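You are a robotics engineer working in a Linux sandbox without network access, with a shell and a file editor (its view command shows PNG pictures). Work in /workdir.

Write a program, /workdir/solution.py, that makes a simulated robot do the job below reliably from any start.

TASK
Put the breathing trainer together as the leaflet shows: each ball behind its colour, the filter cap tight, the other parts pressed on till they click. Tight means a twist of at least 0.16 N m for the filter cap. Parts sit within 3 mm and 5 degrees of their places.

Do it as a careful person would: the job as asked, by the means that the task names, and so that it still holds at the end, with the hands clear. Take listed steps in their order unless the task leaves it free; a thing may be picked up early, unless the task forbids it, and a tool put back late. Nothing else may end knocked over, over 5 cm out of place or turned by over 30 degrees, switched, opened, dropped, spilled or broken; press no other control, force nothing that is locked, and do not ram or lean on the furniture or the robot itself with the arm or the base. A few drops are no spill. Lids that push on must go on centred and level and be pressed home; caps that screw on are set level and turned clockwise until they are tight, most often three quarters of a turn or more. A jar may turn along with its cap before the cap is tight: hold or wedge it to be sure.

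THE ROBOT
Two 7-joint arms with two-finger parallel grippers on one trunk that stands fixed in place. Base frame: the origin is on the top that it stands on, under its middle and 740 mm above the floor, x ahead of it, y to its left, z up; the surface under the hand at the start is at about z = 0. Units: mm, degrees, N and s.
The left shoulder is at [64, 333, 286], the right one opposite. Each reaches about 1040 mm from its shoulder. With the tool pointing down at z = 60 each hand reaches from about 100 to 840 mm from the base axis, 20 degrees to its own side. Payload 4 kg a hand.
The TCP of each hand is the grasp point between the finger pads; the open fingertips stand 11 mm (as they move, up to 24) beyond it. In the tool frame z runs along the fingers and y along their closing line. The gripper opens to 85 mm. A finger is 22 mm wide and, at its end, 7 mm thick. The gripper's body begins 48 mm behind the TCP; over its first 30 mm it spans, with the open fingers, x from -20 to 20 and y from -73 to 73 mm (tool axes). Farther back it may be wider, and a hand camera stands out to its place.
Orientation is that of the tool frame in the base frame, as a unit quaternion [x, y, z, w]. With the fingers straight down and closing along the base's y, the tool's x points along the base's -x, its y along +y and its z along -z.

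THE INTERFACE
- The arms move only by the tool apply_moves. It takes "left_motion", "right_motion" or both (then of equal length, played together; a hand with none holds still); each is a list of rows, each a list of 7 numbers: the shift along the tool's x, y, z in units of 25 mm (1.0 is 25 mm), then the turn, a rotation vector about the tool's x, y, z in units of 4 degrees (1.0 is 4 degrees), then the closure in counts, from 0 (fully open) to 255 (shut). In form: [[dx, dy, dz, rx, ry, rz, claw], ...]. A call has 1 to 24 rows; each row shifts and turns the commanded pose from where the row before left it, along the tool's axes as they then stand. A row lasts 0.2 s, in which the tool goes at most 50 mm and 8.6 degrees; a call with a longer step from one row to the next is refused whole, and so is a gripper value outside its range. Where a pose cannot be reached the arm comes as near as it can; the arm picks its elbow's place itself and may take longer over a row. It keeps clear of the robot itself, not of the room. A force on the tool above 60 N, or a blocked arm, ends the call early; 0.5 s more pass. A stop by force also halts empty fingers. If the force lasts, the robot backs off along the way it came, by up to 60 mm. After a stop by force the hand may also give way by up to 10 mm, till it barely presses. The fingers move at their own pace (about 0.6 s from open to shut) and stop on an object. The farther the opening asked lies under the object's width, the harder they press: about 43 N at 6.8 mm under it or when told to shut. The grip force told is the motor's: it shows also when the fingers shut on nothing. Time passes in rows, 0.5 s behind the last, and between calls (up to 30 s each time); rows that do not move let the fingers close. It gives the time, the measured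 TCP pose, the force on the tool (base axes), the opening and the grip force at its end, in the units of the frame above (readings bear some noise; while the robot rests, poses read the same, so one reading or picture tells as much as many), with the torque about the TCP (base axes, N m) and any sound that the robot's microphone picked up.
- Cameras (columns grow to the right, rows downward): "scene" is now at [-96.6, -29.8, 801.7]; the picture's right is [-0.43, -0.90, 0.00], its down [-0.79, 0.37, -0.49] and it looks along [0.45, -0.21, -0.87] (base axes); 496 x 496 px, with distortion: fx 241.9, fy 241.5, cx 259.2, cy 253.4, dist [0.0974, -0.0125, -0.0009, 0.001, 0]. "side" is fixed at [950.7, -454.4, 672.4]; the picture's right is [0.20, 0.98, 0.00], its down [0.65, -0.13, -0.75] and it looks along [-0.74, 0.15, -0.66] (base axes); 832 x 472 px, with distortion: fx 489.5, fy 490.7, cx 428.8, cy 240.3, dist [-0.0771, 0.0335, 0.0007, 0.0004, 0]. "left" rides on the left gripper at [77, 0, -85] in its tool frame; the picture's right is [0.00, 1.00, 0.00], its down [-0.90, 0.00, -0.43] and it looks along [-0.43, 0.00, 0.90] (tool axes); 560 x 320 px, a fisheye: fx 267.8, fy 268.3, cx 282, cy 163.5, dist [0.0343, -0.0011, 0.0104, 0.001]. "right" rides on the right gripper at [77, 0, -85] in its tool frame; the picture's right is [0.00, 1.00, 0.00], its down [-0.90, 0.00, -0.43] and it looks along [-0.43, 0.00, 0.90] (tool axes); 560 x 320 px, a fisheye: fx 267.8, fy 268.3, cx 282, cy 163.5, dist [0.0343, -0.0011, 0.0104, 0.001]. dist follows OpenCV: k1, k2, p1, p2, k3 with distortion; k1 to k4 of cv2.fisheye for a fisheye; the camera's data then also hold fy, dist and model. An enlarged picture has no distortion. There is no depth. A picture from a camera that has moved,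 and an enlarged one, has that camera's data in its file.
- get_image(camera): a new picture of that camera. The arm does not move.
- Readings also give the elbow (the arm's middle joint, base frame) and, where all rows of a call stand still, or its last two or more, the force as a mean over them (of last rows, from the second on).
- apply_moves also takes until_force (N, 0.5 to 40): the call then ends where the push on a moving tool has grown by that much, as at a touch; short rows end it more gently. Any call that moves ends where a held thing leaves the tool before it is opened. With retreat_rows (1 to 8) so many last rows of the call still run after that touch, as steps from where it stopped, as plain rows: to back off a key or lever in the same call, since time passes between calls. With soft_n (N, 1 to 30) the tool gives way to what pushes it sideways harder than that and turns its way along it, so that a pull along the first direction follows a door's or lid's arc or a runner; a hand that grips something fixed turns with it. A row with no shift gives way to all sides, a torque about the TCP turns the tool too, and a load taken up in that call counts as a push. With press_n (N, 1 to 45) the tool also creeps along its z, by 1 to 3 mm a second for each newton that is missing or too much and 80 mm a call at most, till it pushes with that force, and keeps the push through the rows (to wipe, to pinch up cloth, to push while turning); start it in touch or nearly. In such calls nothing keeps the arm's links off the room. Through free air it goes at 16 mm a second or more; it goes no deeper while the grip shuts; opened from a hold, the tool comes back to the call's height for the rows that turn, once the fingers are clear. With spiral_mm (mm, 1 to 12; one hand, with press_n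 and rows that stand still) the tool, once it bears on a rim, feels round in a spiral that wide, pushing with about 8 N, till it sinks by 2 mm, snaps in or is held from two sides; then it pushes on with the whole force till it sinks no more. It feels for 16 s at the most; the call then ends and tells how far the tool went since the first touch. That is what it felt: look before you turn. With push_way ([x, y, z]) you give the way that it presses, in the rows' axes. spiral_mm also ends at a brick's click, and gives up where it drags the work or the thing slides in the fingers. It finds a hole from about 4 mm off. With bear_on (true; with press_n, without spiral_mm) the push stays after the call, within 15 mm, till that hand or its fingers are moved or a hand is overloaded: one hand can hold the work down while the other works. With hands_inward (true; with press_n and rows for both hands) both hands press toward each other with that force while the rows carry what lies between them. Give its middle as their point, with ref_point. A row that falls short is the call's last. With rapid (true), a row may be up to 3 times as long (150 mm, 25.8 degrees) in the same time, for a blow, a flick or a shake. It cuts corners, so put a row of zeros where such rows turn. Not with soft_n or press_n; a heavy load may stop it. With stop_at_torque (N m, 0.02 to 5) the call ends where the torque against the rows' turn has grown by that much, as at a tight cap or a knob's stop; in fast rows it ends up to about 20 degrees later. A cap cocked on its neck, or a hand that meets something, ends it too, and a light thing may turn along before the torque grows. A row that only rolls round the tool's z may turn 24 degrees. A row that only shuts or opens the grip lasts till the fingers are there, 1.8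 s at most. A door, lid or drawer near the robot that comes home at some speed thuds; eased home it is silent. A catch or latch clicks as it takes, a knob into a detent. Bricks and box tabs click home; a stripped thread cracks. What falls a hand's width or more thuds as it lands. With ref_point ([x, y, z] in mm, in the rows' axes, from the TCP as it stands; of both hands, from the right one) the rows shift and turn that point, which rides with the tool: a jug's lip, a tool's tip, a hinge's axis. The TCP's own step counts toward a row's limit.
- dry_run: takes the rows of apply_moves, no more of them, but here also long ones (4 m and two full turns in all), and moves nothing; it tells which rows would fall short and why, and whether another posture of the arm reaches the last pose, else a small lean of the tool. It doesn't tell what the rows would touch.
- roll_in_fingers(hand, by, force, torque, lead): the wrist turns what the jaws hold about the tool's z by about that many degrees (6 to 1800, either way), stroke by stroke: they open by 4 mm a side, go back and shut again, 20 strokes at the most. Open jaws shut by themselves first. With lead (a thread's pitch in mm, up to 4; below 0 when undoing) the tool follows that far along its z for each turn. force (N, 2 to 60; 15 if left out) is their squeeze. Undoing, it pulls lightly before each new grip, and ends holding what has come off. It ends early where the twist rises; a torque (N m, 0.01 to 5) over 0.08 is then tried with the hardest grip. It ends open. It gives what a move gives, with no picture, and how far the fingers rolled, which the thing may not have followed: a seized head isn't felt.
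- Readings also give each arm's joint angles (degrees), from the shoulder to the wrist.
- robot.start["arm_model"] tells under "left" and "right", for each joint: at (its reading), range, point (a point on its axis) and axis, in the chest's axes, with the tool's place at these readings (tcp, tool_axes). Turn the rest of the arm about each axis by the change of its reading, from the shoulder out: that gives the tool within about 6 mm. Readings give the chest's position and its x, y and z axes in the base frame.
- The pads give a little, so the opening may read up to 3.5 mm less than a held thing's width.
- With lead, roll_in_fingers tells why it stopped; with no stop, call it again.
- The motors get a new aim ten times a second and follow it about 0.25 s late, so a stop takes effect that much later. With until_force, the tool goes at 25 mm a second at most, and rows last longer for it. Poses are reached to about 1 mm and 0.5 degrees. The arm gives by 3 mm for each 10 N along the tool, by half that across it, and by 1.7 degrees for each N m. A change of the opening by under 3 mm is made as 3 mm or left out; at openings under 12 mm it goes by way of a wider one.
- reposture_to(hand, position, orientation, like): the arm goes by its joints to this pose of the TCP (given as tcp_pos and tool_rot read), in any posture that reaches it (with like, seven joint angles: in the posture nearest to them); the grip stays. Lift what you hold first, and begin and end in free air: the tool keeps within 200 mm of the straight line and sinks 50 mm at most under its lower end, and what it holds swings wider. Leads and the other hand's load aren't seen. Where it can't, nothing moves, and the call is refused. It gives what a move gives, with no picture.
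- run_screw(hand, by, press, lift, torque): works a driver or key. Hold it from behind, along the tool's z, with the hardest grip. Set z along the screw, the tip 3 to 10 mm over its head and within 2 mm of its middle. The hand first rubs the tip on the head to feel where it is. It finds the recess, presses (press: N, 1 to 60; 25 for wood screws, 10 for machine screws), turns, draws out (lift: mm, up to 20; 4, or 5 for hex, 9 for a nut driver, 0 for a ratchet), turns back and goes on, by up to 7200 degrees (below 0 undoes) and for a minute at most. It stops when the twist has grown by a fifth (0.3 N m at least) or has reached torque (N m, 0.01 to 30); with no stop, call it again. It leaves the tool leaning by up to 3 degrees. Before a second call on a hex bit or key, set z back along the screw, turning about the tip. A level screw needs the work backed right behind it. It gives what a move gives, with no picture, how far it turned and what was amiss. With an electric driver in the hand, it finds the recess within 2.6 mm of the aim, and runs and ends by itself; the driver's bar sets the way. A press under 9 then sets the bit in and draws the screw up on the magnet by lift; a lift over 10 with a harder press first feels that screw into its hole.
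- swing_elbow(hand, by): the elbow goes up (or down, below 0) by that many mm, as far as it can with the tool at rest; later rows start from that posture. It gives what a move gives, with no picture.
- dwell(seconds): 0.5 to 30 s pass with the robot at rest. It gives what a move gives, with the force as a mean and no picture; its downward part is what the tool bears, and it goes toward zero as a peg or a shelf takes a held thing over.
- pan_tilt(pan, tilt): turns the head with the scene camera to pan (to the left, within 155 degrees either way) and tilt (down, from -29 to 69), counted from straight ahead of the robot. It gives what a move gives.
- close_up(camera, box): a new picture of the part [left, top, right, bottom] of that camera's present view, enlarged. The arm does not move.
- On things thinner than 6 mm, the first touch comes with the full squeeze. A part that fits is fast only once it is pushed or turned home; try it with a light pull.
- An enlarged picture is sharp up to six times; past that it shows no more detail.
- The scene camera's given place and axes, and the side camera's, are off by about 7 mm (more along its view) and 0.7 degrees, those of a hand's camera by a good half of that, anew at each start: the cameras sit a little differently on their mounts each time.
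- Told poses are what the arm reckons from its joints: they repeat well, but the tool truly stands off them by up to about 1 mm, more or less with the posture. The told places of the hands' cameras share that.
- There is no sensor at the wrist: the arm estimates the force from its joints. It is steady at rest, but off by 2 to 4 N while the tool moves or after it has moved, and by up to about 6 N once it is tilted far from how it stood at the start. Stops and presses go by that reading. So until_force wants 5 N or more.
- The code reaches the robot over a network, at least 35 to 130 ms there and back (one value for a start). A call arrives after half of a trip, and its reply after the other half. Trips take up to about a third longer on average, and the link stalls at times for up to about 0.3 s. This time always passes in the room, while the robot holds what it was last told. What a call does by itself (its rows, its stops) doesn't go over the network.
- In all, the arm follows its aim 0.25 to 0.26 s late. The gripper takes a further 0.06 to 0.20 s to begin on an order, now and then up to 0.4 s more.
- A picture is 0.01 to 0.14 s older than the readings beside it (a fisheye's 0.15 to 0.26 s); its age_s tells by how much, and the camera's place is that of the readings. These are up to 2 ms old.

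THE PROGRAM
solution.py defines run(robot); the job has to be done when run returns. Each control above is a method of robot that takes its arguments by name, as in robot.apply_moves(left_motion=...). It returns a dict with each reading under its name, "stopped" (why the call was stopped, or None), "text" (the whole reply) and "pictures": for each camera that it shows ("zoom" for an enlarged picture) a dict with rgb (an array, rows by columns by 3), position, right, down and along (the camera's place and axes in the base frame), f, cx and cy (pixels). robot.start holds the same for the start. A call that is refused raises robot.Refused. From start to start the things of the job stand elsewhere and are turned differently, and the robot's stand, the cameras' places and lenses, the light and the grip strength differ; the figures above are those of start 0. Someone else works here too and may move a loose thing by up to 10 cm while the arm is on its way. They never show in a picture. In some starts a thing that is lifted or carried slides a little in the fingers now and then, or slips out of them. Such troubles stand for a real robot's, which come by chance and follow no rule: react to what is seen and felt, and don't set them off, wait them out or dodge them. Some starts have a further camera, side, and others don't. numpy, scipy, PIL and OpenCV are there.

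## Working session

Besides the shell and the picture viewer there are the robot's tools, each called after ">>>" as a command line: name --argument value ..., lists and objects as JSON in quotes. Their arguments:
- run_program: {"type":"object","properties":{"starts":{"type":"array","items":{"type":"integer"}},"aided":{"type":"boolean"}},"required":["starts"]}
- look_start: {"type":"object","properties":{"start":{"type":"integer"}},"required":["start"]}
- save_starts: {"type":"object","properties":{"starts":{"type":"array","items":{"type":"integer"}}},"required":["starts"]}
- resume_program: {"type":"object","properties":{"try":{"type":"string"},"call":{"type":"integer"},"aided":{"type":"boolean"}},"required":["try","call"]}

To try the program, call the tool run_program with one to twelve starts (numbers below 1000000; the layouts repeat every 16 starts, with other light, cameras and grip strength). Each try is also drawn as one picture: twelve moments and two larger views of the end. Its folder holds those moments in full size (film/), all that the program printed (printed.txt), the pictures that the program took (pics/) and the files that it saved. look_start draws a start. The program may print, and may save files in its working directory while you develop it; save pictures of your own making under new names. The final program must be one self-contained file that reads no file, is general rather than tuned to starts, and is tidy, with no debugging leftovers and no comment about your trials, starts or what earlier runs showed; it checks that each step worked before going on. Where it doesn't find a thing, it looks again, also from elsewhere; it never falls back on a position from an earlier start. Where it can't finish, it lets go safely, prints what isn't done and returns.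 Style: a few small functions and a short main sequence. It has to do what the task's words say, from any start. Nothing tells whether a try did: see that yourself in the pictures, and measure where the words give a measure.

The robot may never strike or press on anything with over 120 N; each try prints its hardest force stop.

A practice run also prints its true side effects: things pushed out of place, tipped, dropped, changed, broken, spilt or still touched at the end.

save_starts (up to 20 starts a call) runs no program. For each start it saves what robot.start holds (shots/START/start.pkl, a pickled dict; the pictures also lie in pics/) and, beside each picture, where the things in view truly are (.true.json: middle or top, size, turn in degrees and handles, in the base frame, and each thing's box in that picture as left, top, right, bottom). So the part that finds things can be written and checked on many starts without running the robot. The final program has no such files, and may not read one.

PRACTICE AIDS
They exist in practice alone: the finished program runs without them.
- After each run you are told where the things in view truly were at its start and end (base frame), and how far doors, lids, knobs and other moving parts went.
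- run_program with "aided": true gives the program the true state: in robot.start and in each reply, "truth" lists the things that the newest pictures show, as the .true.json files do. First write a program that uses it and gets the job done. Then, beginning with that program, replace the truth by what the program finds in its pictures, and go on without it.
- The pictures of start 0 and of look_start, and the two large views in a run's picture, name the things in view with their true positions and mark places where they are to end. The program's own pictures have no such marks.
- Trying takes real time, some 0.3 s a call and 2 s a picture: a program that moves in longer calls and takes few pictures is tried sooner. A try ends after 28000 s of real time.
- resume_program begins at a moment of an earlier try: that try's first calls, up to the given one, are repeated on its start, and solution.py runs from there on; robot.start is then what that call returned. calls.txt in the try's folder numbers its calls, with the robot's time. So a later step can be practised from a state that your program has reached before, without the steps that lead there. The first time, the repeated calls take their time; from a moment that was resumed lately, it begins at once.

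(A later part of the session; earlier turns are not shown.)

```bash
cd /workdir; for s in 36 31; do echo "--- $s"; grep -v '^      #' runs/017_start$s/log.txt | head -16 | cut -c1-150; done; echo --- 25; sed -n '/== connector/,$p' runs/017_start25/log.txt | cut -c1-260 | head -50
```

```text
--- 36
    #1 cand base 0.90 [242.9 305.2   0. ] -158 err[12.9  3.2  0. ] tilt0
    #1 cand leaflet 0.59 [425.1 116.7   0. ] -128 err[ -46.9   53.7 -133. ] tilt0
      @ [243. 359. 337.] H-90 L-16 J[ 10 -17  30 115  -7  85 109]
    #7 cand base 0.47 [230.3 304.4   0. ] -158 err[ 0.3  2.4 -0. ] tilt0
      @ [244. 329. 164.] H-120 L-6 J[ 19  -2  27 140  -6  46 132]
      @ [330. 278. 376.] H-15 L9 J[15  2  4 93  1 95  4]
    #15 cand base 0.77 [227.9 306.2   0. ] -158 err[-2.1  4.2 -0. ] tilt0
  FIND_BASE
      @ [226. 307. 167.] H-15 L4 J[ 13  -4   4 141   1  47   6]
      @ [326. 280. 376.] H-15 L9 J[13  1  3 94  0 95  4]
    #23 cand base 0.80 [227.5 306.3   0. ] -159 err[-2.5  4.3 -0. ] tilt0
  FIND_BASE
      @ [235. 279. 164.] H105 L-6 J[  11   -1  -13  139    6   46 -133]
      @ [327. 279. 376.] H-15 L9 J[19  1  8 94  0 94  4]
    #31 cand base 0.76 [227.4 306.    0. ] -158 err[-2.6  4.  -0. ] tilt0
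  FIND_BASE
--- 31
    #1 cand base 0.91 [ 309.6 -291.2    0. ] -18 err[ 0.6  1.8 -0. ] tilt0
    #1 cand leaflet 0.79 [ 467.7 -214.1    0. ] -58 err[ -65.3  -47.1 -133. ] tilt0
      @ [ 296. -240.  337.] H-75 L-16 J[  66   -5   25  108   17   85 -119]
    #6 cand base 0.96 [ 310.5 -293.     0. ] -18 err[1.5 0.  0. ] tilt0
      @ [ 311. -277.  165.] H-90 L-1 J[ 54   6  46 132  -5  43 -94]
      @ [ 410. -266.  377.] H15 L9 J[45 14 46 82 -8 97 15]
    #14 cand base 0.93 [ 311.9 -292.6    0. ] -18 err[2.9 0.4 0. ] tilt0
  FIND_BASE
      @ [ 298. -296.  166.] H15 L-1 J[ 48   3  42 135  -3  42  12]
    #18 cand base 0.34 [ 314.3 -292.6    0. ] -18 err[5.3 0.4 0. ] tilt0
      @ [ 411. -266.  377.] H15 L9 J[46 15 48 81 -9 97 16]
    #22 cand base 0.93 [ 311.7 -292.6    0. ] -18 err[2.7 0.4 0. ] tilt0
  FIND_BASE
      @ [ 316. -306.  165.] H105 L-1 J[ 38   6  37 132  -6  44 109]
    #26 cand base 0.42 [ 312.1 -289.6    0. ] -18 err[3.1 3.4 0. ] tilt0
      @ [ 410. -266.  377.] H15 L9 J[42 14 42 82 -7 97 15]
--- 25
== connector #293 cpu 50
  plan connector H-30 L0 -> H79 L0 cost 0.0
      @ [ 457. -580.  116.] H-30 L0 J[-16  35  24  98 -18  50  18]
    #297 conf connector 0.92 q0.75 [ 456.7 -579.5    0. ] 0.0 err[-0.3  0.5  0. ] tilt0
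      #299 t497.0 [ 456.3 -578.6   46.3] w 38.9 0.0 F [-1.  -1.4  0.2] Tz 0.17 until_force=15
    #301 conf connector 0.87 q0.76 [ 456.4 -579.3    0. ] 0.0 err[-0.6  0.7  0. ] tilt0
      #303 t501.3 [ 445.9 -523.5  211.7] w 13.2 0.0 F [ 1.  -1.4 -1.2] Tz 0.16 heard: thud stopped in row 8 (right hand): the held thing left the tool; the commanded pose is now the measured one
  TRAVEL MISS [ 445.9 -523.5  211.7] [ 333.8 -341.3  140.7] H79 L0 J[-12  22  21  98  -9  61  26]
  UNTWIST
      @ [ 334. -342.  140.] H79 L0 J[ -7  12  -4 131   1  38  81]
  aim None
      @ [ 438. -342.  376.] H0 L9 J[-2 15  0 76  0 97  2]
      @ [ 334. -239.  377.] H90 L9 J[  9   0 -17  94   8  90  63]
    #317 cand connector 0.37 [ 376.9 -160.3    0. ] 0 err[-107.1  387.7   13. ] tilt90
      @ [ 403. -330.  376.] H0 L9 J[-1 10 -1 83  0 96  0]
    #321 cand connector 0.42 [ 364.  -149.4    0. ] 0 err[-120.   398.6   13. ] tilt90
      @ [ 314. -256.  376.] H60 L9 J[  8  -1 -14  96   5  93  38]
      @ [ 558. -405.  384.] H-30 L4 J[ -6  30   7  52  -5 102 -18]
    #329 cand connector 0.43 [ 353.4 -143.6    0. ] 0 err[-130.6  404.4   13. ] tilt90
      @ [ 498. -494.  376.] H-105 L9 J[-13  23  23  67 -17  95 -72]
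    #333 cand connector 0.33 [ 467.4 -550.7    0. ] 0 err[-16.6  -2.7  13. ] tilt90
      @ [ 244. -608.  376.] H-60 L9 J[-37   9  24  85  -3  96   1]
      @ [ 395. -662.  377.] H-105 L9 J[-34  27  30  62 -20 101 -46]
      @ [ 450. -220.  376.] H-75 L9 J[ 17  13  11  80 -12  89 -81]
    #345 cand connector 0.32 [ 362.6 -148.     0. ] 0 err[-121.4  400.    13. ] tilt90
      @ [ 534. -206.  376.] H-45 L9 J[ 13  28   6  57 -10 100 -54]
      @ [ 312. -526.  376.] H15 L9 J[-24   5   9  89   6  92  47]
      @ [ 442. -500.  376.] H60 L9 J[-18  15   0  77   9  90  78]
      @ [186. -10. 376.] H90 L9 J[ 46  13 -32  82   9  96  12]
      @ [ 229. -163.  376.] H-60 L9 J[ 18 -11 -11 104 -11  87 -88]
      @ [ -74. -150.  377.] H-165 L9 J[ 84 -12 -40 102   1  90  71]
      #372 t616.8 [ -31.8 -102.4  490.1] w 13.2 0.0 F [ 1.2 -0.9 -0.3] Tz 0.11 right hand out of reach, approached as far as the arm can: row 13 (row 13: the arm would meet the robot's body; short by 7.0 mm and 5.0 degrees)
  TRAVEL MISS [ -31.8 -102.4  490.1] [241.    2.4 376.2] H0 L9 J[143  -3  24  76   6 114  31]
END clicks 5 cpu 60.229741533
```

```bash
cd /workdir && cat geom.py see.py
```

```text
from collections import namedtuple
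from copy import copy

import numpy as np
import cv2
from scipy.ndimage import gaussian_filter1d
from scipy.spatial.transform import Rotation as Rot

UP = np.array([0., 0., 1.])


def flat(deg):
    a = np.radians(deg)
    return np.stack([np.cos(a), np.sin(a), 0 * a], -1)


def bearing(v):
    return np.degrees(np.arctan2(v[..., 1], v[..., 0]))


def wrap(deg):
    return (deg + 180) % 360 - 180


def norm(v):
    return np.linalg.norm(v, axis=-1)


def unit(v):
    return v / (norm(v)[..., None] + 1e-12)


def dot(a, b):
    return (a * b).sum(-1)


def turn(vector):
    return Rot.from_rotvec(vector, degrees=True).as_matrix()


def solid(z0, z1, r, x=0, y=0, hx=0, hy=0, soft=0):
    """An upright cylinder at (x, y), stretched to a box by hx and hy, its rims rounded by soft."""
    return x, y, z0, z1, r, hx, hy, soft


TUBE_X = {'red ball': -58, 'yellow ball': -16, 'green ball': 26}
SHAPES = {
    'base': [solid(0, 20, 6, hx=76.7, hy=46.7, soft=6), solid(20, 28.6, 6.5, 62, 26), solid(20, 34, 14.8, 58, -28), solid(34, 34, 11.7, 58, -28)]
    + [s for x in TUBE_X.values() for s in (solid(20, 28, 13.6, x, 26), solid(30.2, 30.2, 4.8, x, 26), solid(20.3, 20.3, 7.5, x, -1))],
    'bridge': [solid(0, 22, 4, hx=74, hy=15, soft=3.5), solid(22.3, 22.3, 7.2, 62, 0)],
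    'filter': [solid(1, 23.8, 11)],
    'filter cap': [solid(0, 26, 19.4), solid(26, 32, 16.1), solid(32, 43, 8), solid(44, 44, 5)],
    'tube': [solid(0, 105, 16), solid(104.9, 105, 14.3)],
    'pipe': [solid(0, 105, 9.5), solid(105, 105, 7)],
    'connector': [solid(0, 40, 11.5), solid(40, 49, 8), solid(50, 50, 5)],
    'mouthpiece': [solid(0, 21, 11.5), solid(21, 22, 14.1), solid(22, 34.5, 8.9), solid(34.5, 34.5, 6.4)],
    'dust cap': [solid(0, 15, 12)],
    'rest': [solid(0, 11, 4, hx=71, hy=18)],
    'idle hand': [solid(-20, 400, 100)],
    'leaflet': [solid(-1, 0, 2, 0, 148.5, hx=208, hy=146.5)],
    **{ball: [solid(.15, 24.85, 12.35, soft=12.35)] for ball in TUBE_X}}


TINTS = {  # brightness, blueness and greenness against the table; the least mistakable parts first
    'base': (0, 1, .06), 'leaflet': (.2, .25, 0), 'bridge': (0, 1.1, .07), 'filter cap': (-.14, .8, .27), 'dust cap': (-.05, -.95, .1),
    'red ball': (-.28, -.75, -.38), 'yellow ball': (-.1, -1, .48), 'green ball': (-.24, .4, .53), 'connector': (0, .55, 0),
    'pipe': (.14, .22, -.03), 'filter': (.25, .33, -.04), 'mouthpiece': (.12, .25, -.03), 'tube': (0, .13, 0)}
WOOD = np.array([-.5, .07])
REST_Z = 9.4


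def gap(P, shape):
    """Signed distance of points from a solid."""
    x, y, z0, z1, r, hx, hy, soft = shape
    side = np.hypot((np.abs(P[..., 0] - x) - hx).clip(0), (np.abs(P[..., 1] - y) - hy).clip(0)) - r + soft
    end = np.abs(P[..., 2] - (z0 + z1) / 2) - (z1 - z0) / 2 + soft
    return np.hypot(side.clip(0), end.clip(0)) + np.maximum(side, end).clip(None, 0) - soft


def outline(shape, eye, step):
    """Points on the edges that a solid shows to the eye, and the outward normals across the line of sight."""
    x, y, z0, z1, r, hx, hy, soft = shape
    out = flat(np.linspace(0, 360, int(6.3 * r / step) + 6, endpoint=False))
    rim = out * (r - soft)
    if hx:
        sides = [(h, h * [hx, hy, 0] + h * (r - soft) + np.abs(np.cross(UP, h)) * t)
                 for h, half in zip(flat(np.arange(0, 360, 90)), (hy, hx, hy, hx)) for t in np.arange(-half, half, step * 1.5)]
        out, rim = np.array(sides).transpose(1, 0, 2)
    edges = []
    for z, sign in ((z1 - soft, 1), (z0 + soft, -1))[:1 + (z1 > z0)]:
        P = rim + [x, y, z]
        N = unit(np.cross(eye - P, np.cross(out, UP)))
        shown = (N[:, 2] * sign >= 0) | (sign > soft)
        P, N = (P + soft * N)[shown], N[shown]
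        edges.append((P, unit(N - unit(eye - P) * dot(N, unit(eye - P))[:, None])))
    away = eye - [x, y, eye[2]]
    if not hx and not soft and norm(away) > r:
        z = np.arange(z0 + step / 2, z1, step)[:, None] * UP
        for h in flat(bearing(away) + np.degrees(np.arccos(r / norm(away))) * np.array([-1, 1])):
            edges.append((z + h * r + [x, y, 0], h + 0 * z))
    return [np.concatenate(e) for e in zip(*edges)]


class Thing:
    """A part with the place of its foot and its axes."""

    def __init__(self, name, p, yaw=0.):
        self.name, self.p, self.shapes = name, np.array(p, float), SHAPES[name]
        self.R = turn(UP * yaw) @ turn([63 * (name == 'leaflet'), 0, 0])

    def yaw(self):
        return bearing(self.R[:, 0])

    def local(self, P):
        return (P - self.p) @ self.R

    def at(self, P):
        return self.p + P @ self.R.T

    def gap(self, P):
        P = self.local(P)
        return np.min([gap(P, s) for s in self.shapes if s[3] > s[2]], 0)

    def hides(self, P, eye):
        P, eye, hidden = self.local(P), self.local(eye), np.zeros(len(P), bool)
        for s in [s for s in self.shapes if s[3] > s[2]]:
            t = ((np.linspace(s[2], s[3], 12)[:, None] - P[:, 2]) / (eye[2] - P[:, 2])).clip(0, 1)
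            hidden |= (gap(P + t[..., None] * (eye - P), s) < -.2).any(0)
        return hidden

    def edges(self, eye, step=1.5):
        """The edge points that the eye sees, their normals, and which of them are rims of holes and dots."""
        lines = [outline(s, self.local(eye), step) for s in self.shapes]
        P, N = (np.concatenate(e) for e in zip(*lines))
        marks = np.repeat([s[2] == s[3] for s in self.shapes], [len(line[0]) for line in lines])
        shown = ~self.hides(self.at(P), eye)
        return self.at(P[shown]), N[shown] @ self.R.T, marks[shown]
from geom import *


class View:
    """A picture as log brightness, blueness and greenness, with its camera."""

    def __init__(self, picture, tool=np.eye(3), mount=np.zeros(6)):
        self.tool, self.f, self.centre = tool, picture['f'], np.array([picture['cx'], picture['cy']])
        self.eye, self.axes = np.array(picture['position']), np.array([picture[k] for k in ('right', 'down', 'along')])
        self.remount(mount)
        log = np.log(np.asarray(picture['rgb'], np.float32) + 10)
        self.colours = cv2.GaussianBlur(log @ np.float32([[.17, -1, -.5], [.17, 0, 1], [.17, 1, -.5]]), (0, 0), .8)

    def remount(self, by):
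        self.eye = self.eye + self.tool @ by[:3]
        self.axes = self.axes @ turn(self.tool @ by[3:]).T

    def project(self, P):
        q = (P - self.eye) @ self.axes.T
        return q[..., :2] / q[..., 2:].clip(1) * self.f + self.centre

    def shows(self, P, margin=3):
        uv = self.project(P)
        return ((uv > margin) & (uv < np.array(self.colours.shape[1::-1]) - margin)).all(-1)

    def sample(self, P):
        uv = np.resize(self.project(P).astype(np.float32), (P.size // 900 + 1, 300, 2))
        return cv2.remap(self.colours, uv, None, cv2.INTER_LINEAR, borderMode=cv2.BORDER_REPLICATE).ravel()[:P.size].reshape(P.shape)

    def edges(self, things, others=(), step=1.5):
        P, N = (np.concatenate(e) for e in zip(*(thing.edges(self.eye, step)[:2] for thing in things)))
        shown = self.shows(P) & ~self.blocked(P, [*things, *others])
        return P[shown], N[shown]

    def blocked(self, P, things):
        return np.any([P[:, 2] > self.eye[2]] + [thing.hides(P, self.eye) for thing in things if thing.name != 'tube'], 0)

    def across(self, P, N, reach):
        """Offsets in mm across the edges, and how strongly the picture changes at each."""
        pixel = norm(P.mean(0) - self.eye) / self.f
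        offsets = np.arange(-reach, reach, pixel / 2)
        change = gaussian_filter1d(self.sample(P[:, None] + N[:, None] * offsets[:, None]), max(2, .3 / pixel), 1, 1)
        strength = norm(gaussian_filter1d(change, .8, 0)) * 10
        return offsets, (strength - .7 * gaussian_filter1d(strength, 8, 1)).clip(0)


def lever(P, N, centre):
    """How far edges move across themselves for a shift (mm) and a turn (degrees) about the centre."""
    return np.hstack([N, np.radians(np.cross(P - centre, N))])


def peaks(offsets, strength, near, width):
    """The offset of the edge that lies nearest to the expected one, and its weight."""
    i = (strength * np.exp(-((offsets - near[:, None]) / width) ** 2 / 2)).argmax(1)[:, None]
    i = (i + np.arange(-3, 4)).clip(0, len(offsets) - 1)
    w = np.take_along_axis(strength, i, 1) ** 4 + 1e-12
    found = dot(w, offsets[i]) / w.sum(1)
    return found, np.tanh(w.max(1) ** .25 / .06) / (1 + ((found - near) / width * 2) ** 2)


def solve(J, found, weight, spread):
    return np.linalg.solve(J.T @ (J * weight[:, None]) + np.diag(1 / spread ** 2), J.T @ (found * weight))


def align(view, things, others, free, reach, riders=()):
    """Moves things as one onto their edges, by the motions in the rows of free; the first three are searched widely.
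    Returns the share of edges found."""
    centre, total = things[0].p, np.zeros(len(free))
    for wide in (True, False):
        P, N = view.edges(things, others)
        if len(P) < 20:
            return 0
        offsets, strength = view.across(P, N, 1.5 * reach * wide + 3)
        J, amount = lever(P, N, centre) @ free.T, np.zeros(len(free))
        if wide:
            size = np.abs(J[:, :3]).max(0)
            tries = np.stack(np.meshgrid(*[np.arange(-n, n + 1) * .8 / s for s in size for n in [int(min(reach, 3 * s) / .8)]]), -1).reshape(-1, len(size))
            hits = np.tanh(gaussian_filter1d(strength, .4 / np.ptp(offsets[:2]), 1) / .06)[::2]
            at = ((tries @ J[::2, :3].T - offsets[0]) / np.ptp(offsets[:2])).round().astype(int).clip(0, len(offsets) - 1)
            amount[:3] = tries[(hits[np.arange(len(hits)), at].mean(1) - .005 * norm(tries * size)).argmax()]
        for width in (1.6, 1.3, 1, 1, 1):
            found, weight = peaks(offsets, strength, J @ amount, width * max(.6, 3 * np.ptp(offsets[:2])))
            amount = solve(J, found + J @ total, weight, np.ones(len(free))) - total
        total += amount
        centre = displace([*things, *riders], amount @ free, centre)
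    return weight.mean()


def displace(things, by, centre):
    for thing in things:
        thing.p, thing.R = centre + by[:3] + turn(by[3:]) @ (thing.p - centre), turn(by[3:]) @ thing.R
    return centre + by[:3]


ON_TABLE = np.eye(6)[[0, 1, 5]]
MOUNT_SPREAD = np.array([1, 1, 1, .05, .05, .01, 9, 9, 9])


def calibrate(views, base):
    """How the hand's camera sits off its told place, from views of the base from several sides."""
    mount = np.zeros(6)
    for reach in (15, 3, 2):
        rows, misfit = [], 0
        for view in views:
            seen = Thing('base', base.p, base.yaw())
            align(view, [seen], [], np.eye(6)[[0, 1, 5, 2]] * 5, reach)
            misfit = max(misfit, norm(seen.p - base.p))
            P, N = view.edges([seen])
            found, weight = peaks(*view.across(P, N, 3), np.zeros(len(P)), .6)
            J = -lever(P, N, view.eye) @ np.kron(np.eye(2), view.tool)
            rows.append((np.hstack([J, lever(P, N, base.p) @ ON_TABLE.T]), found + dot(P - base.at(seen.local(P)), N), weight))
        J, found, weight = map(np.concatenate, zip(*rows))
        by = solve(J, found + J[:, :6] @ mount, weight, MOUNT_SPREAD) - np.r_[mount, 0, 0, 0]
        mount += by[:6]
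        displace([base], by[6:] @ ON_TABLE, base.p)
        for view in views:
            view.remount(by[:6])
    return mount, misfit


def off_colour(colours, name):
    """How far colours are from a part's; 1 is the limit."""
    tint = np.array(TINTS[name][1:])
    error = colours[..., 1:] - WOOD - tint
    return np.hypot(error @ unit(tint) / (.3 + .3 * norm(tint)), error @ unit(tint)[::-1].dot([[1, 0], [0, -1]]) / .2)


def contrasts(view, thing, shifts, step):
    """The outline and marks of a part, and for each of its shifts how well the picture changes across them, and the colours inside."""
    step = max(step, 3.3) if thing.name == 'tube' else step  # clear plastic shows its tint only some way in
    P, N, marks = thing.edges(view.eye, step * 1.5)
    use = marks | ~thing.hides(2 * (P + N * step * .6) - view.eye, view.eye)
    P, N, marks, tint = P[use], N[use], marks[use], np.array(TINTS[thing.name])
    inside, outside = (view.sample(shifts[:, None] + P + side * step * N) for side in (-.6, .6))
    hits = np.tanh(np.where(marks, norm(inside - outside) / .3, (inside - outside) @ tint / (tint @ tint) * 2))
    return P, N, marks, hits, inside


def likeness(view, thing, shifts, step):
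    """How well the picture suits a part on every side and at its holes and dots, for each shift of the part."""
    P, N, marks, hits, inside = contrasts(view, thing, shifts, step)
    hits = np.where(view.shows(shifts[:, None] + P), hits, .2)
    ahead = thing.yaw() if thing.shapes[0][5] else bearing(view.eye - thing.p)
    group = np.where(marks, 4, (bearing(N) - ahead + 45) % 360 // 90)
    sides = [hits[:, group == g].mean(1).clip(.03) for g in np.unique(group)]
    return np.exp(np.log(sides).mean(0) - off_colour(np.median(inside[:, ~marks], 1), thing.name) ** 4)


def showing(view, thing, others):
    """How well a part shows where it is thought to be, as far as the others leave it in sight."""
    P, N, _, hits, _ = contrasts(view, thing, np.zeros((1, 3)), 2)
    shown = view.shows(P) & ~view.blocked(P + 2 * N, others) & ~view.blocked(P - 2 * N, others)
    return hits[0, shown].sum() / max(shown.sum(), 8)


def candidates(view, name, near, radius, others=(), count=3):
    """The likeliest places of a part that stands within radius of near, each with its score."""
    _, _, _, top, _, length, _, _ = SHAPES[name][0]
    step = np.clip(length / 11, 3, 12)
    ticks = np.arange(-radius, radius + 1, step)
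    grid = np.stack(np.meshgrid(near[0] + ticks, near[1] + ticks, REST_Z * (name in TUBE_X)), -1).reshape(-1, 3)
    grid = grid[view.shows(grid)]
    if name != 'leaflet':
        grid = grid[off_colour(view.sample(grid + UP * top * .7), name) < 1.3]
        grid = grid[~view.blocked(grid + UP * top * .7, others) & np.all([thing.gap(grid + UP * 10) > 5 for thing in others], 0)]
    tiles, best = np.unique(grid // (view.eye[2] / 4), axis=0, return_inverse=True)[1].ravel(), np.zeros((len(grid), 2))
    for tile in np.unique(tiles):
        here = np.flatnonzero(tiles == tile)
        middle, swing = grid[here].mean(0), 60 if name == 'leaflet' else 180
        for yaw in np.arange(-swing, swing, np.degrees(step * 1.5 / length)) + bearing(middle - near) - 90 if length else [0]:
            thing = Thing(name, middle, yaw)
            if thing.local(view.eye)[2] < 100:
                continue
            score = likeness(view, thing, grid[here] - thing.p, step)
            better = score > best[here, 0]
            best[here[better]] = np.c_[score, yaw + 0 * score][better]
    found = []
    while len(found) < count and len(grid) and best[:, 0].max() > .2:
        i = best[:, 0].argmax()
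        thing = Thing(name, grid[i], best[i, 1])
        align(view, [thing], others, ON_TABLE[:2 + (length > 0)] * 5, step + 1)
        found.append((best[i, 0] if name == 'leaflet' else likeness(view, thing, np.zeros((1, 3)), step * .7)[0], thing))
        best[norm(grid - grid[i]) < 5 * step] = 0
    return sorted(found, key=lambda f: -f[0])


def spot(view, name, near, radius, others=(), least=None):
    """The part of that name in the view, or None. Pale parts and the bridge are easily mistaken, so they need a higher score."""
    least = least or (.45 if name in ('base', 'leaflet', 'filter cap', 'dust cap', *TUBE_X) else .66)
    found = candidates(view, name, near, radius, others)
    return found[0][1] if found and found[0][0] > least else None
```

```bash
cd /workdir && cat arm.py dev.py build.sh lg.sh
```

```text
# ---------------------------------------------------------------- the arm

SHOULDER = {'left': np.array([60., 330., 286.]), 'right': np.array([60., -330., 286.])}
UPPER_ARM, FOREARM, WRIST = 420.8, 314.3, 309.5
CAMERA = np.array([77., 0., -85.])
CAMERA_AXES = np.array([[0, 1, 0], [-.903, 0, -.43], [-.43, 0, .903]])


def tool_axes(heading, lean):
    """The tool pointing down with its camera toward the heading, its wrist leaning that way too."""
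    h, a = flat(heading + 0. * lean), np.radians(lean + 0. * heading)[..., None]
    x, z = np.cos(a) * h - np.sin(a) * UP, -np.sin(a) * h - np.cos(a) * UP
    return np.stack([x, np.cross(z, x), z], -1)


def tip_length(width):
    return np.sqrt(57.15 ** 2 - (width / 2 - 4.9) ** 2) - 32.8


def finger_balls(width):
    """The fingers as balls (x, y, z, radius) in the tool's frame."""
    w, tip = width / 2, tip_length(width)
    balls = [(x, w + 3.5, tip - d, 3.6) for x in (-7.5, 0, 7.5) for d in (3.6, 10, 17)]
    balls += [(x, w + 6, tip - d, 6.5) for x in (-5, 5) for d in (24, 32)] + [(0, w + 12, tip - 45, 15), (0, w / 2 + 33, -42, 16)]
    return np.vstack([balls, np.multiply(balls, [1, -1, 1, 1])])


BODY_BALLS = np.array(
    [(x, side * y, z, r) for side in (-1, 1) for x, y, z, r in ((0, 53, -64, 20), (0, 22, -68, 20), (60, 25, -155, 26))]
    + [(0, 0, -68, 20), (78, 0, -93, 26), (-47, 0, -85, 22), (-47, 0, -105, 22), (0, 0, -112, 42), (0, 0, -140, 42)]
    + [(0, 0, z, 48) for z in (-180, -220, -265, -310)])


def rod_gap(P, a, b, radius):
    t = (dot(P - a, b - a) / dot(b - a, b - a)).clip(0, 1)
    return norm(P - a - t[..., None] * (b - a)) - radius


def robot_gap(P):
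    """The distance of points from the robot's shoulders and its camera pole."""
    fixed = [solid(0, 335, 50, *s[:2]) for s in SHOULDER.values()] + [solid(0, 70, 55), solid(0, 130, 5, hx=70, hy=25)]
    return np.min([gap(P, s) for s in fixed] + [rod_gap(P, UP * 120, np.array([-170, 0, 700]), 35)], 0)


class Hand:
    name = 'hand'

    def __init__(self, robot, side):
        self.robot, self.side, self.shoulder = robot, side, SHOULDER[side]
        self.claw, self.clicks, self.load = 0, 0, None
        self.note(robot.start)

    def note(self, reply):
        self.p, self.R = np.array(reply[self.side + '_tcp_pos']), Rot.from_quat(reply[self.side + '_tool_rot']).as_matrix()
        self.width, self.joints = reply[self.side + '_width'], reply[self.side + '_joint angles']
        self.stopped, self.short = reply['stopped'], 'out of reach' in reply['text']
        heard = ' '.join(line for line in reply['text'].splitlines() if line.startswith('heard'))
        self.clicks += heard.count('snap') - heard.count('pop')

    def move(self, p, R=None, step=45., **how):
        """Moves through one pose or several, and tells whether it came to the last."""
        rows, p0, R0 = [], self.p, self.R
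        for p1, R1 in zip(np.reshape(p, (-1, 3)), np.reshape(self.R if R is None else R, (-1, 3, 3))):
            w = Rot.from_matrix(R0.T @ R1).as_rotvec(degrees=True)
            n = int(max(norm(p1 - p0) / step, norm(w) / 8.5)) + 1
            rows += [[*((p1 - p0) @ R0 @ turn(w * i / n) / n / 25), *(w / n / 4), self.claw] for i in range(n)]
            p0, R0 = p1, R1
        self.send(rows, **how)
        return not self.stopped and norm((self.p - p0)[:2]) < 6

    def send(self, rows, **how):
        for i in range(0, len(rows), 24):
            self.note(self.robot.apply_moves(**{self.side + '_motion': np.array(rows[i:i + 24]).tolist()}, **how))
            if self.stopped or self.short:
                break

    def still(self, rows=1, **how):
        self.send([[0, 0, 0, 0, 0, 0, self.claw]] * rows, **how)

    def pushing(self, force):
        return dict(press_n=force, push_way=(-UP @ self.R).tolist())

    def grip(self, width):
        self.claw = int(np.clip(255 * (1 - width / 85), 0, 255))
        self.still(2)

    def hides(self, P, eye):
        balls = finger_balls(self.width)
        centres = self.p + balls[:, :3] @ self.R.T - eye
        along = centres @ unit(P - eye).T
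        return ((norm(centres)[:, None] ** 2 - along ** 2 < (balls[:, 3:] + .5) ** 2) & (along < norm(P - eye))).any(0)

    def joint_room(self, p, R):
        """How far poses are from the arm's limits with its elbow up, and where the elbow is."""
        wrist = p - WRIST * R[..., 2]
        reach, way = norm(wrist - self.shoulder), unit(wrist - self.shoulder)
        along = ((UPPER_ARM ** 2 - FOREARM ** 2 + reach ** 2) / (2 * reach)).clip(-UPPER_ARM, UPPER_ARM)[..., None]
        elbow = self.shoulder + way * along + unit(UP - way * way[..., 2:]) * np.sqrt(UPPER_ARM ** 2 - along ** 2)
        fore = unit(wrist - elbow)
        bend = np.degrees(np.arccos(dot(fore, R[..., 2]).clip(-1, 1)))
        roll = np.degrees(np.abs(np.arctan2(dot(fore, R[..., 1]), dot(fore, R[..., 0]))))
        inward = np.degrees(np.arcsin(dot(np.cross(fore, R[..., 2]), unit(np.cross(UP, way))).clip(-1, 1)))
        return np.min([reach - 246, 725 - reach, 2 * (114 - bend), 2 * (inward - 5), 168 - roll], 0), elbow

    def cost(self, p, R, width, things):
        """Grows as poses near the arm's limits, the robot, the table or the things; up to about 10 is safe."""
        balls = np.vstack([finger_balls(width), BODY_BALLS])
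        P, radius = p[..., None, :] + np.einsum('...ij,kj->...ki', R, balls[:, :3]), balls[:, 3]
        room, elbow = self.joint_room(p, R)
        own = np.minimum(robot_gap(P), rod_gap(P, self.shoulder, elbow[..., None, :], 48)) - radius
        rest = np.min([thing.gap(P) - radius for thing in things] + [(P[..., 2] - radius) * 10 + 20], 0)
        return 10 * np.exp([-room / 8, (8 - own.min(-1)) / 6, (3 - rest.min(-1)) / 3]).sum(0)

    def polar(self, p, R):
        """A pose as the wrist's bearing and distance from the shoulder, the height, the wrist's roll and the lean."""
        wrist, heading = p - WRIST * R[:, 2] - self.shoulder, bearing(R[:, 1]) + 90
        lean = np.degrees(np.arcsin(-R[:, 2] @ flat(heading)))
        return np.array([bearing(wrist), norm(wrist[:2]), p[2], wrap(heading - bearing(wrist)), lean])

    def arc(self, a, b):
        """Poses from one polar pose to another."""
        n = int(max(np.abs(b - a) * [(a[1] + b[1]) / 4500, 1 / 40, 1 / 40, 0, 1 / 7]) + abs((b - a)[[0, 3]].sum()) / 7.5) + 2
        q = np.linspace(a, b, n)
        R = tool_axes(q[:, 0] + q[:, 3], q[:, 4])
        p = self.shoulder + flat(q[:, 0]) * q[:, 1:2] + WRIST * R[..., 2]
        return np.c_[p[:, :2], q[:, 2]], R

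    def travel(self, p, R, floor, things):
        """Goes up, round the shoulder at the lowest safe height from floor on, and down to the pose."""
        paths = [self.arc(*(self.polar(q + UP * max(0, height - q[2]), axes) for q, axes in ((self.p, self.R), (p, R))))
                 for height in floor + np.arange(0, 250, 50)]
        way, turns = paths[np.argmin([self.cost(*path, self.width, things).max() + i for i, path in enumerate(paths)])]
        return self.move(way, turns) and self.move(p, R)

    def untwist(self):
        """Rises and takes the joints back to the plain posture with the elbow up."""
        self.move(self.p + UP * max(0, 360 - self.p[2]))
        way = bearing(self.p - self.shoulder)
        R = tool_axes(way, self.polar(self.p, self.R)[4])
        self.note(self.robot.reposture_to(
            hand=self.side, position=(self.shoulder * [1, 1, 0] + flat(way) * 300 + UP * 380).tolist(),
            orientation=Rot.from_matrix(R).as_quat().tolist(), like=[-np.sign(self.shoulder[1]) * way, 10, 0, 90, 0, 85, 0]))

    def park(self):
        start = self.polar(self.p + UP * max(0, 320 - self.p[2]), self.R)
        self.move(*self.arc(start, np.array([np.clip(start[0], -30, 30), 290, 470, *start[3:]])))


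# ---- development logging
import re as _re, time as _time, json as _json, traceback as _tb, pickle as _pk
np.set_printoptions(precision=1, suppress=True, linewidth=200)
_L = {}
def _log(*a):
    print(*a, file=_L['f'], flush=True)
_NAME = {'trainer base': 'base', 'top bridge': 'bridge', 'air filter': 'filter', 'clear tube': 'tube', 'air pipe': 'pipe', 'ribbed connector': 'connector'}
def _err(t):
    T = [u for u in _L.get('truth') or [] if _NAME.get(u['name'], u['name']) == t.name]
    if not T: return ''
    c = t.at(UP * max(s[3] for s in t.shapes) / 2); u = min(T, key=lambda u: norm(c - u['centre']))
    return f"err{c - u['centre']} tilt{u['tilt']}"
class _Robot:
    def __init__(s, r): s.r, s.start, s.Refused, s.n = r, r.start, r.Refused, 0
    def __getattr__(s, k):
        def call(**a):
            r = getattr(s.r, k)(**a); s.n += 1
            if k == 'close_up':
                _L['truth'] = r.get('truth'); j = _L['job']; h = j.hand
                _L['meta'].append(dict(tag=_L.get('tag'), truth=r.get('truth'), p=h and h.p.tolist(), R=h and h.R.tolist(), w=h and h.width, mount=j.mount.tolist(), n=s.n))
                _json.dump(_L['meta'], open('meta.json', 'w'))
            if k == 'apply_moves':
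                side = 'left' if 'left_motion' in a else 'right'
                extra = [l[:150] for l in r['text'].split('\n') if l and not _re.match(r'(t:|left_|right_|chest|head|(left|right) joints allow)', l)]
                how = {k: v for k, v in a.items() if k not in (side + '_motion', 'push_way')}
                if how or extra:
                    _log(f"      #{s.n} t{r['t']}", np.array(r[side + '_tcp_pos']), 'w', r[side + '_width'], r[side + '_grasp_force'], 'F', np.array(r[side + '_ft_force']), 'Tz', r[side + '_ft_torque'][2], *[f'{k}={v}' for k, v in how.items()], *extra)
            return r
        return call
def _wrap(owner, name, show):
    old = owner[name] if isinstance(owner, dict) else getattr(owner, name)
    def new(*a, **k):
        out = old(*a, **k); m = show(out, *a)
        if m: _log(m)
        return out
    owner.__setitem__(name, new) if isinstance(owner, dict) else setattr(owner, name, new)
def _lean(R): return f'H{wrap(bearing(R[:, 1]) + 90):.0f} L{np.degrees(np.arcsin(-R[:, 2] @ flat(bearing(R[:, 1]) + 90))):.0f}'
_wrap(globals(), 'candidates', lambda o, v, n, *a: o and o[0][0] > .3 and f"    #{_L['r'].n} cand {n} {o[0][0]:.2f} {o[0][1].p} {o[0][1].yaw():.0f} {_err(o[0][1])}")
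_wrap(globals(), 'calibrate', lambda o, *a: f'  mount {o[0].round(2).tolist()} misfit {o[1]:.1f}')
_wrap(globals(), 'showing', lambda o, v, t, *a: f"    #{_L['r'].n} conf {t.name} {o:.2f} q{_L['q']:.2f} {t.p} {t.yaw():.1f} {_err(t)}")
_align = align
def align(view, things, *a):
    t = things[0]; p = t.p; q = _align(view, things, *a); h = _L['job'].hand; _L['q'] = q
    if h and h.load and t.name != 'base' and len(a[1]) == 4:
        fw = np.cross(h.R[:, 1], UP); d = t.p - p
        _log(f'    inhand{a[2]} {t.name} q{q:.2f} fwd {d @ fw:.1f} side {d @ h.R[:, 1]:.1f} z {d[2]:.1f} pitch {np.degrees(t.R[:, 2] @ fw):.1f} {_err(t)}')
    return q
_wrap(Job, 'plan', lambda o, j, part, seat, k: f'  plan {part.name} {_lean(o[0])} -> {_lean(o[1])} cost {j.hand.cost(grasp_point(part.p, o[0], part.name), o[0], GRIPS[part.name].width + 14, j.things(but=part)):.1f}')
_wrap(Job, 'stroke', lambda o, *a: f'  stroke {_lean(o[0])} span {8 * len(o) - 8}')
_wrap(Job, 'aim', lambda o, *a: f'  aim {o and o[0]}')
_wrap(Job, 'ball_inside', lambda o, *a: f'  ball inside {o}')
_wrap(Hand, 'untwist', lambda o, *a: '  UNTWIST')
_wrap(Job, 'find_base', lambda o, *a: '  FIND_BASE')
_wrap(Job, 'search', lambda o, j, n, *a: f'  SEARCH {n if len(n) < 3 else 13}')
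_wrap(Job, 'press_top', lambda o, *a: '  PRESS_TOP')
_wrap(Hand, 'travel', lambda o, h, p, R, *a: f'  TRAVEL MISS {h.p} {p} {_lean(R)} J{np.round(h.joints).astype(int)}' if norm(h.p - p) > 5 else f'      @ {h.p.round()} {_lean(R)} J{np.round(h.joints).astype(int)}')
_fit = Job.fit
def _f(j, name, seat):
    _L['tag'] = name; _log(f"== {name} #{_L['r'].n} cpu {_time.process_time():.0f}"); _fit(j, name, seat)
Job.fit = _f
_init = Job.__init__
def _i(j, r): _init(j, r); _L['job'] = j
Job.__init__ = _i
_run = run
def run(robot):
    _L.update(f=open('log.txt', 'w'), meta=[], r=_Robot(robot), tag='start')
    try: _run(_L['r'])
    except Exception: _log(_tb.format_exc()); print(_tb.format_exc()[-600:])
    _log('END clicks', _L['job'].hand.clicks, 'cpu', _time.process_time()); print('clicks', _L['job'].hand.clicks)
(cat geom.py; sed 1d see.py; cat arm.py job.py) > core.py
if [ "$1" = final ]; then cp core.py solution.py; else cat core.py dev.py > solution.py; fi
python -c "import solution" && wc -l core.py
grep -v '^      #.*Tz [-0-9.]* *\(until_force=15\|press_n=[0-9]*\)\? *$' runs/$1/log.txt | grep -v '^      @' | cut -c1-${W:-170}
```

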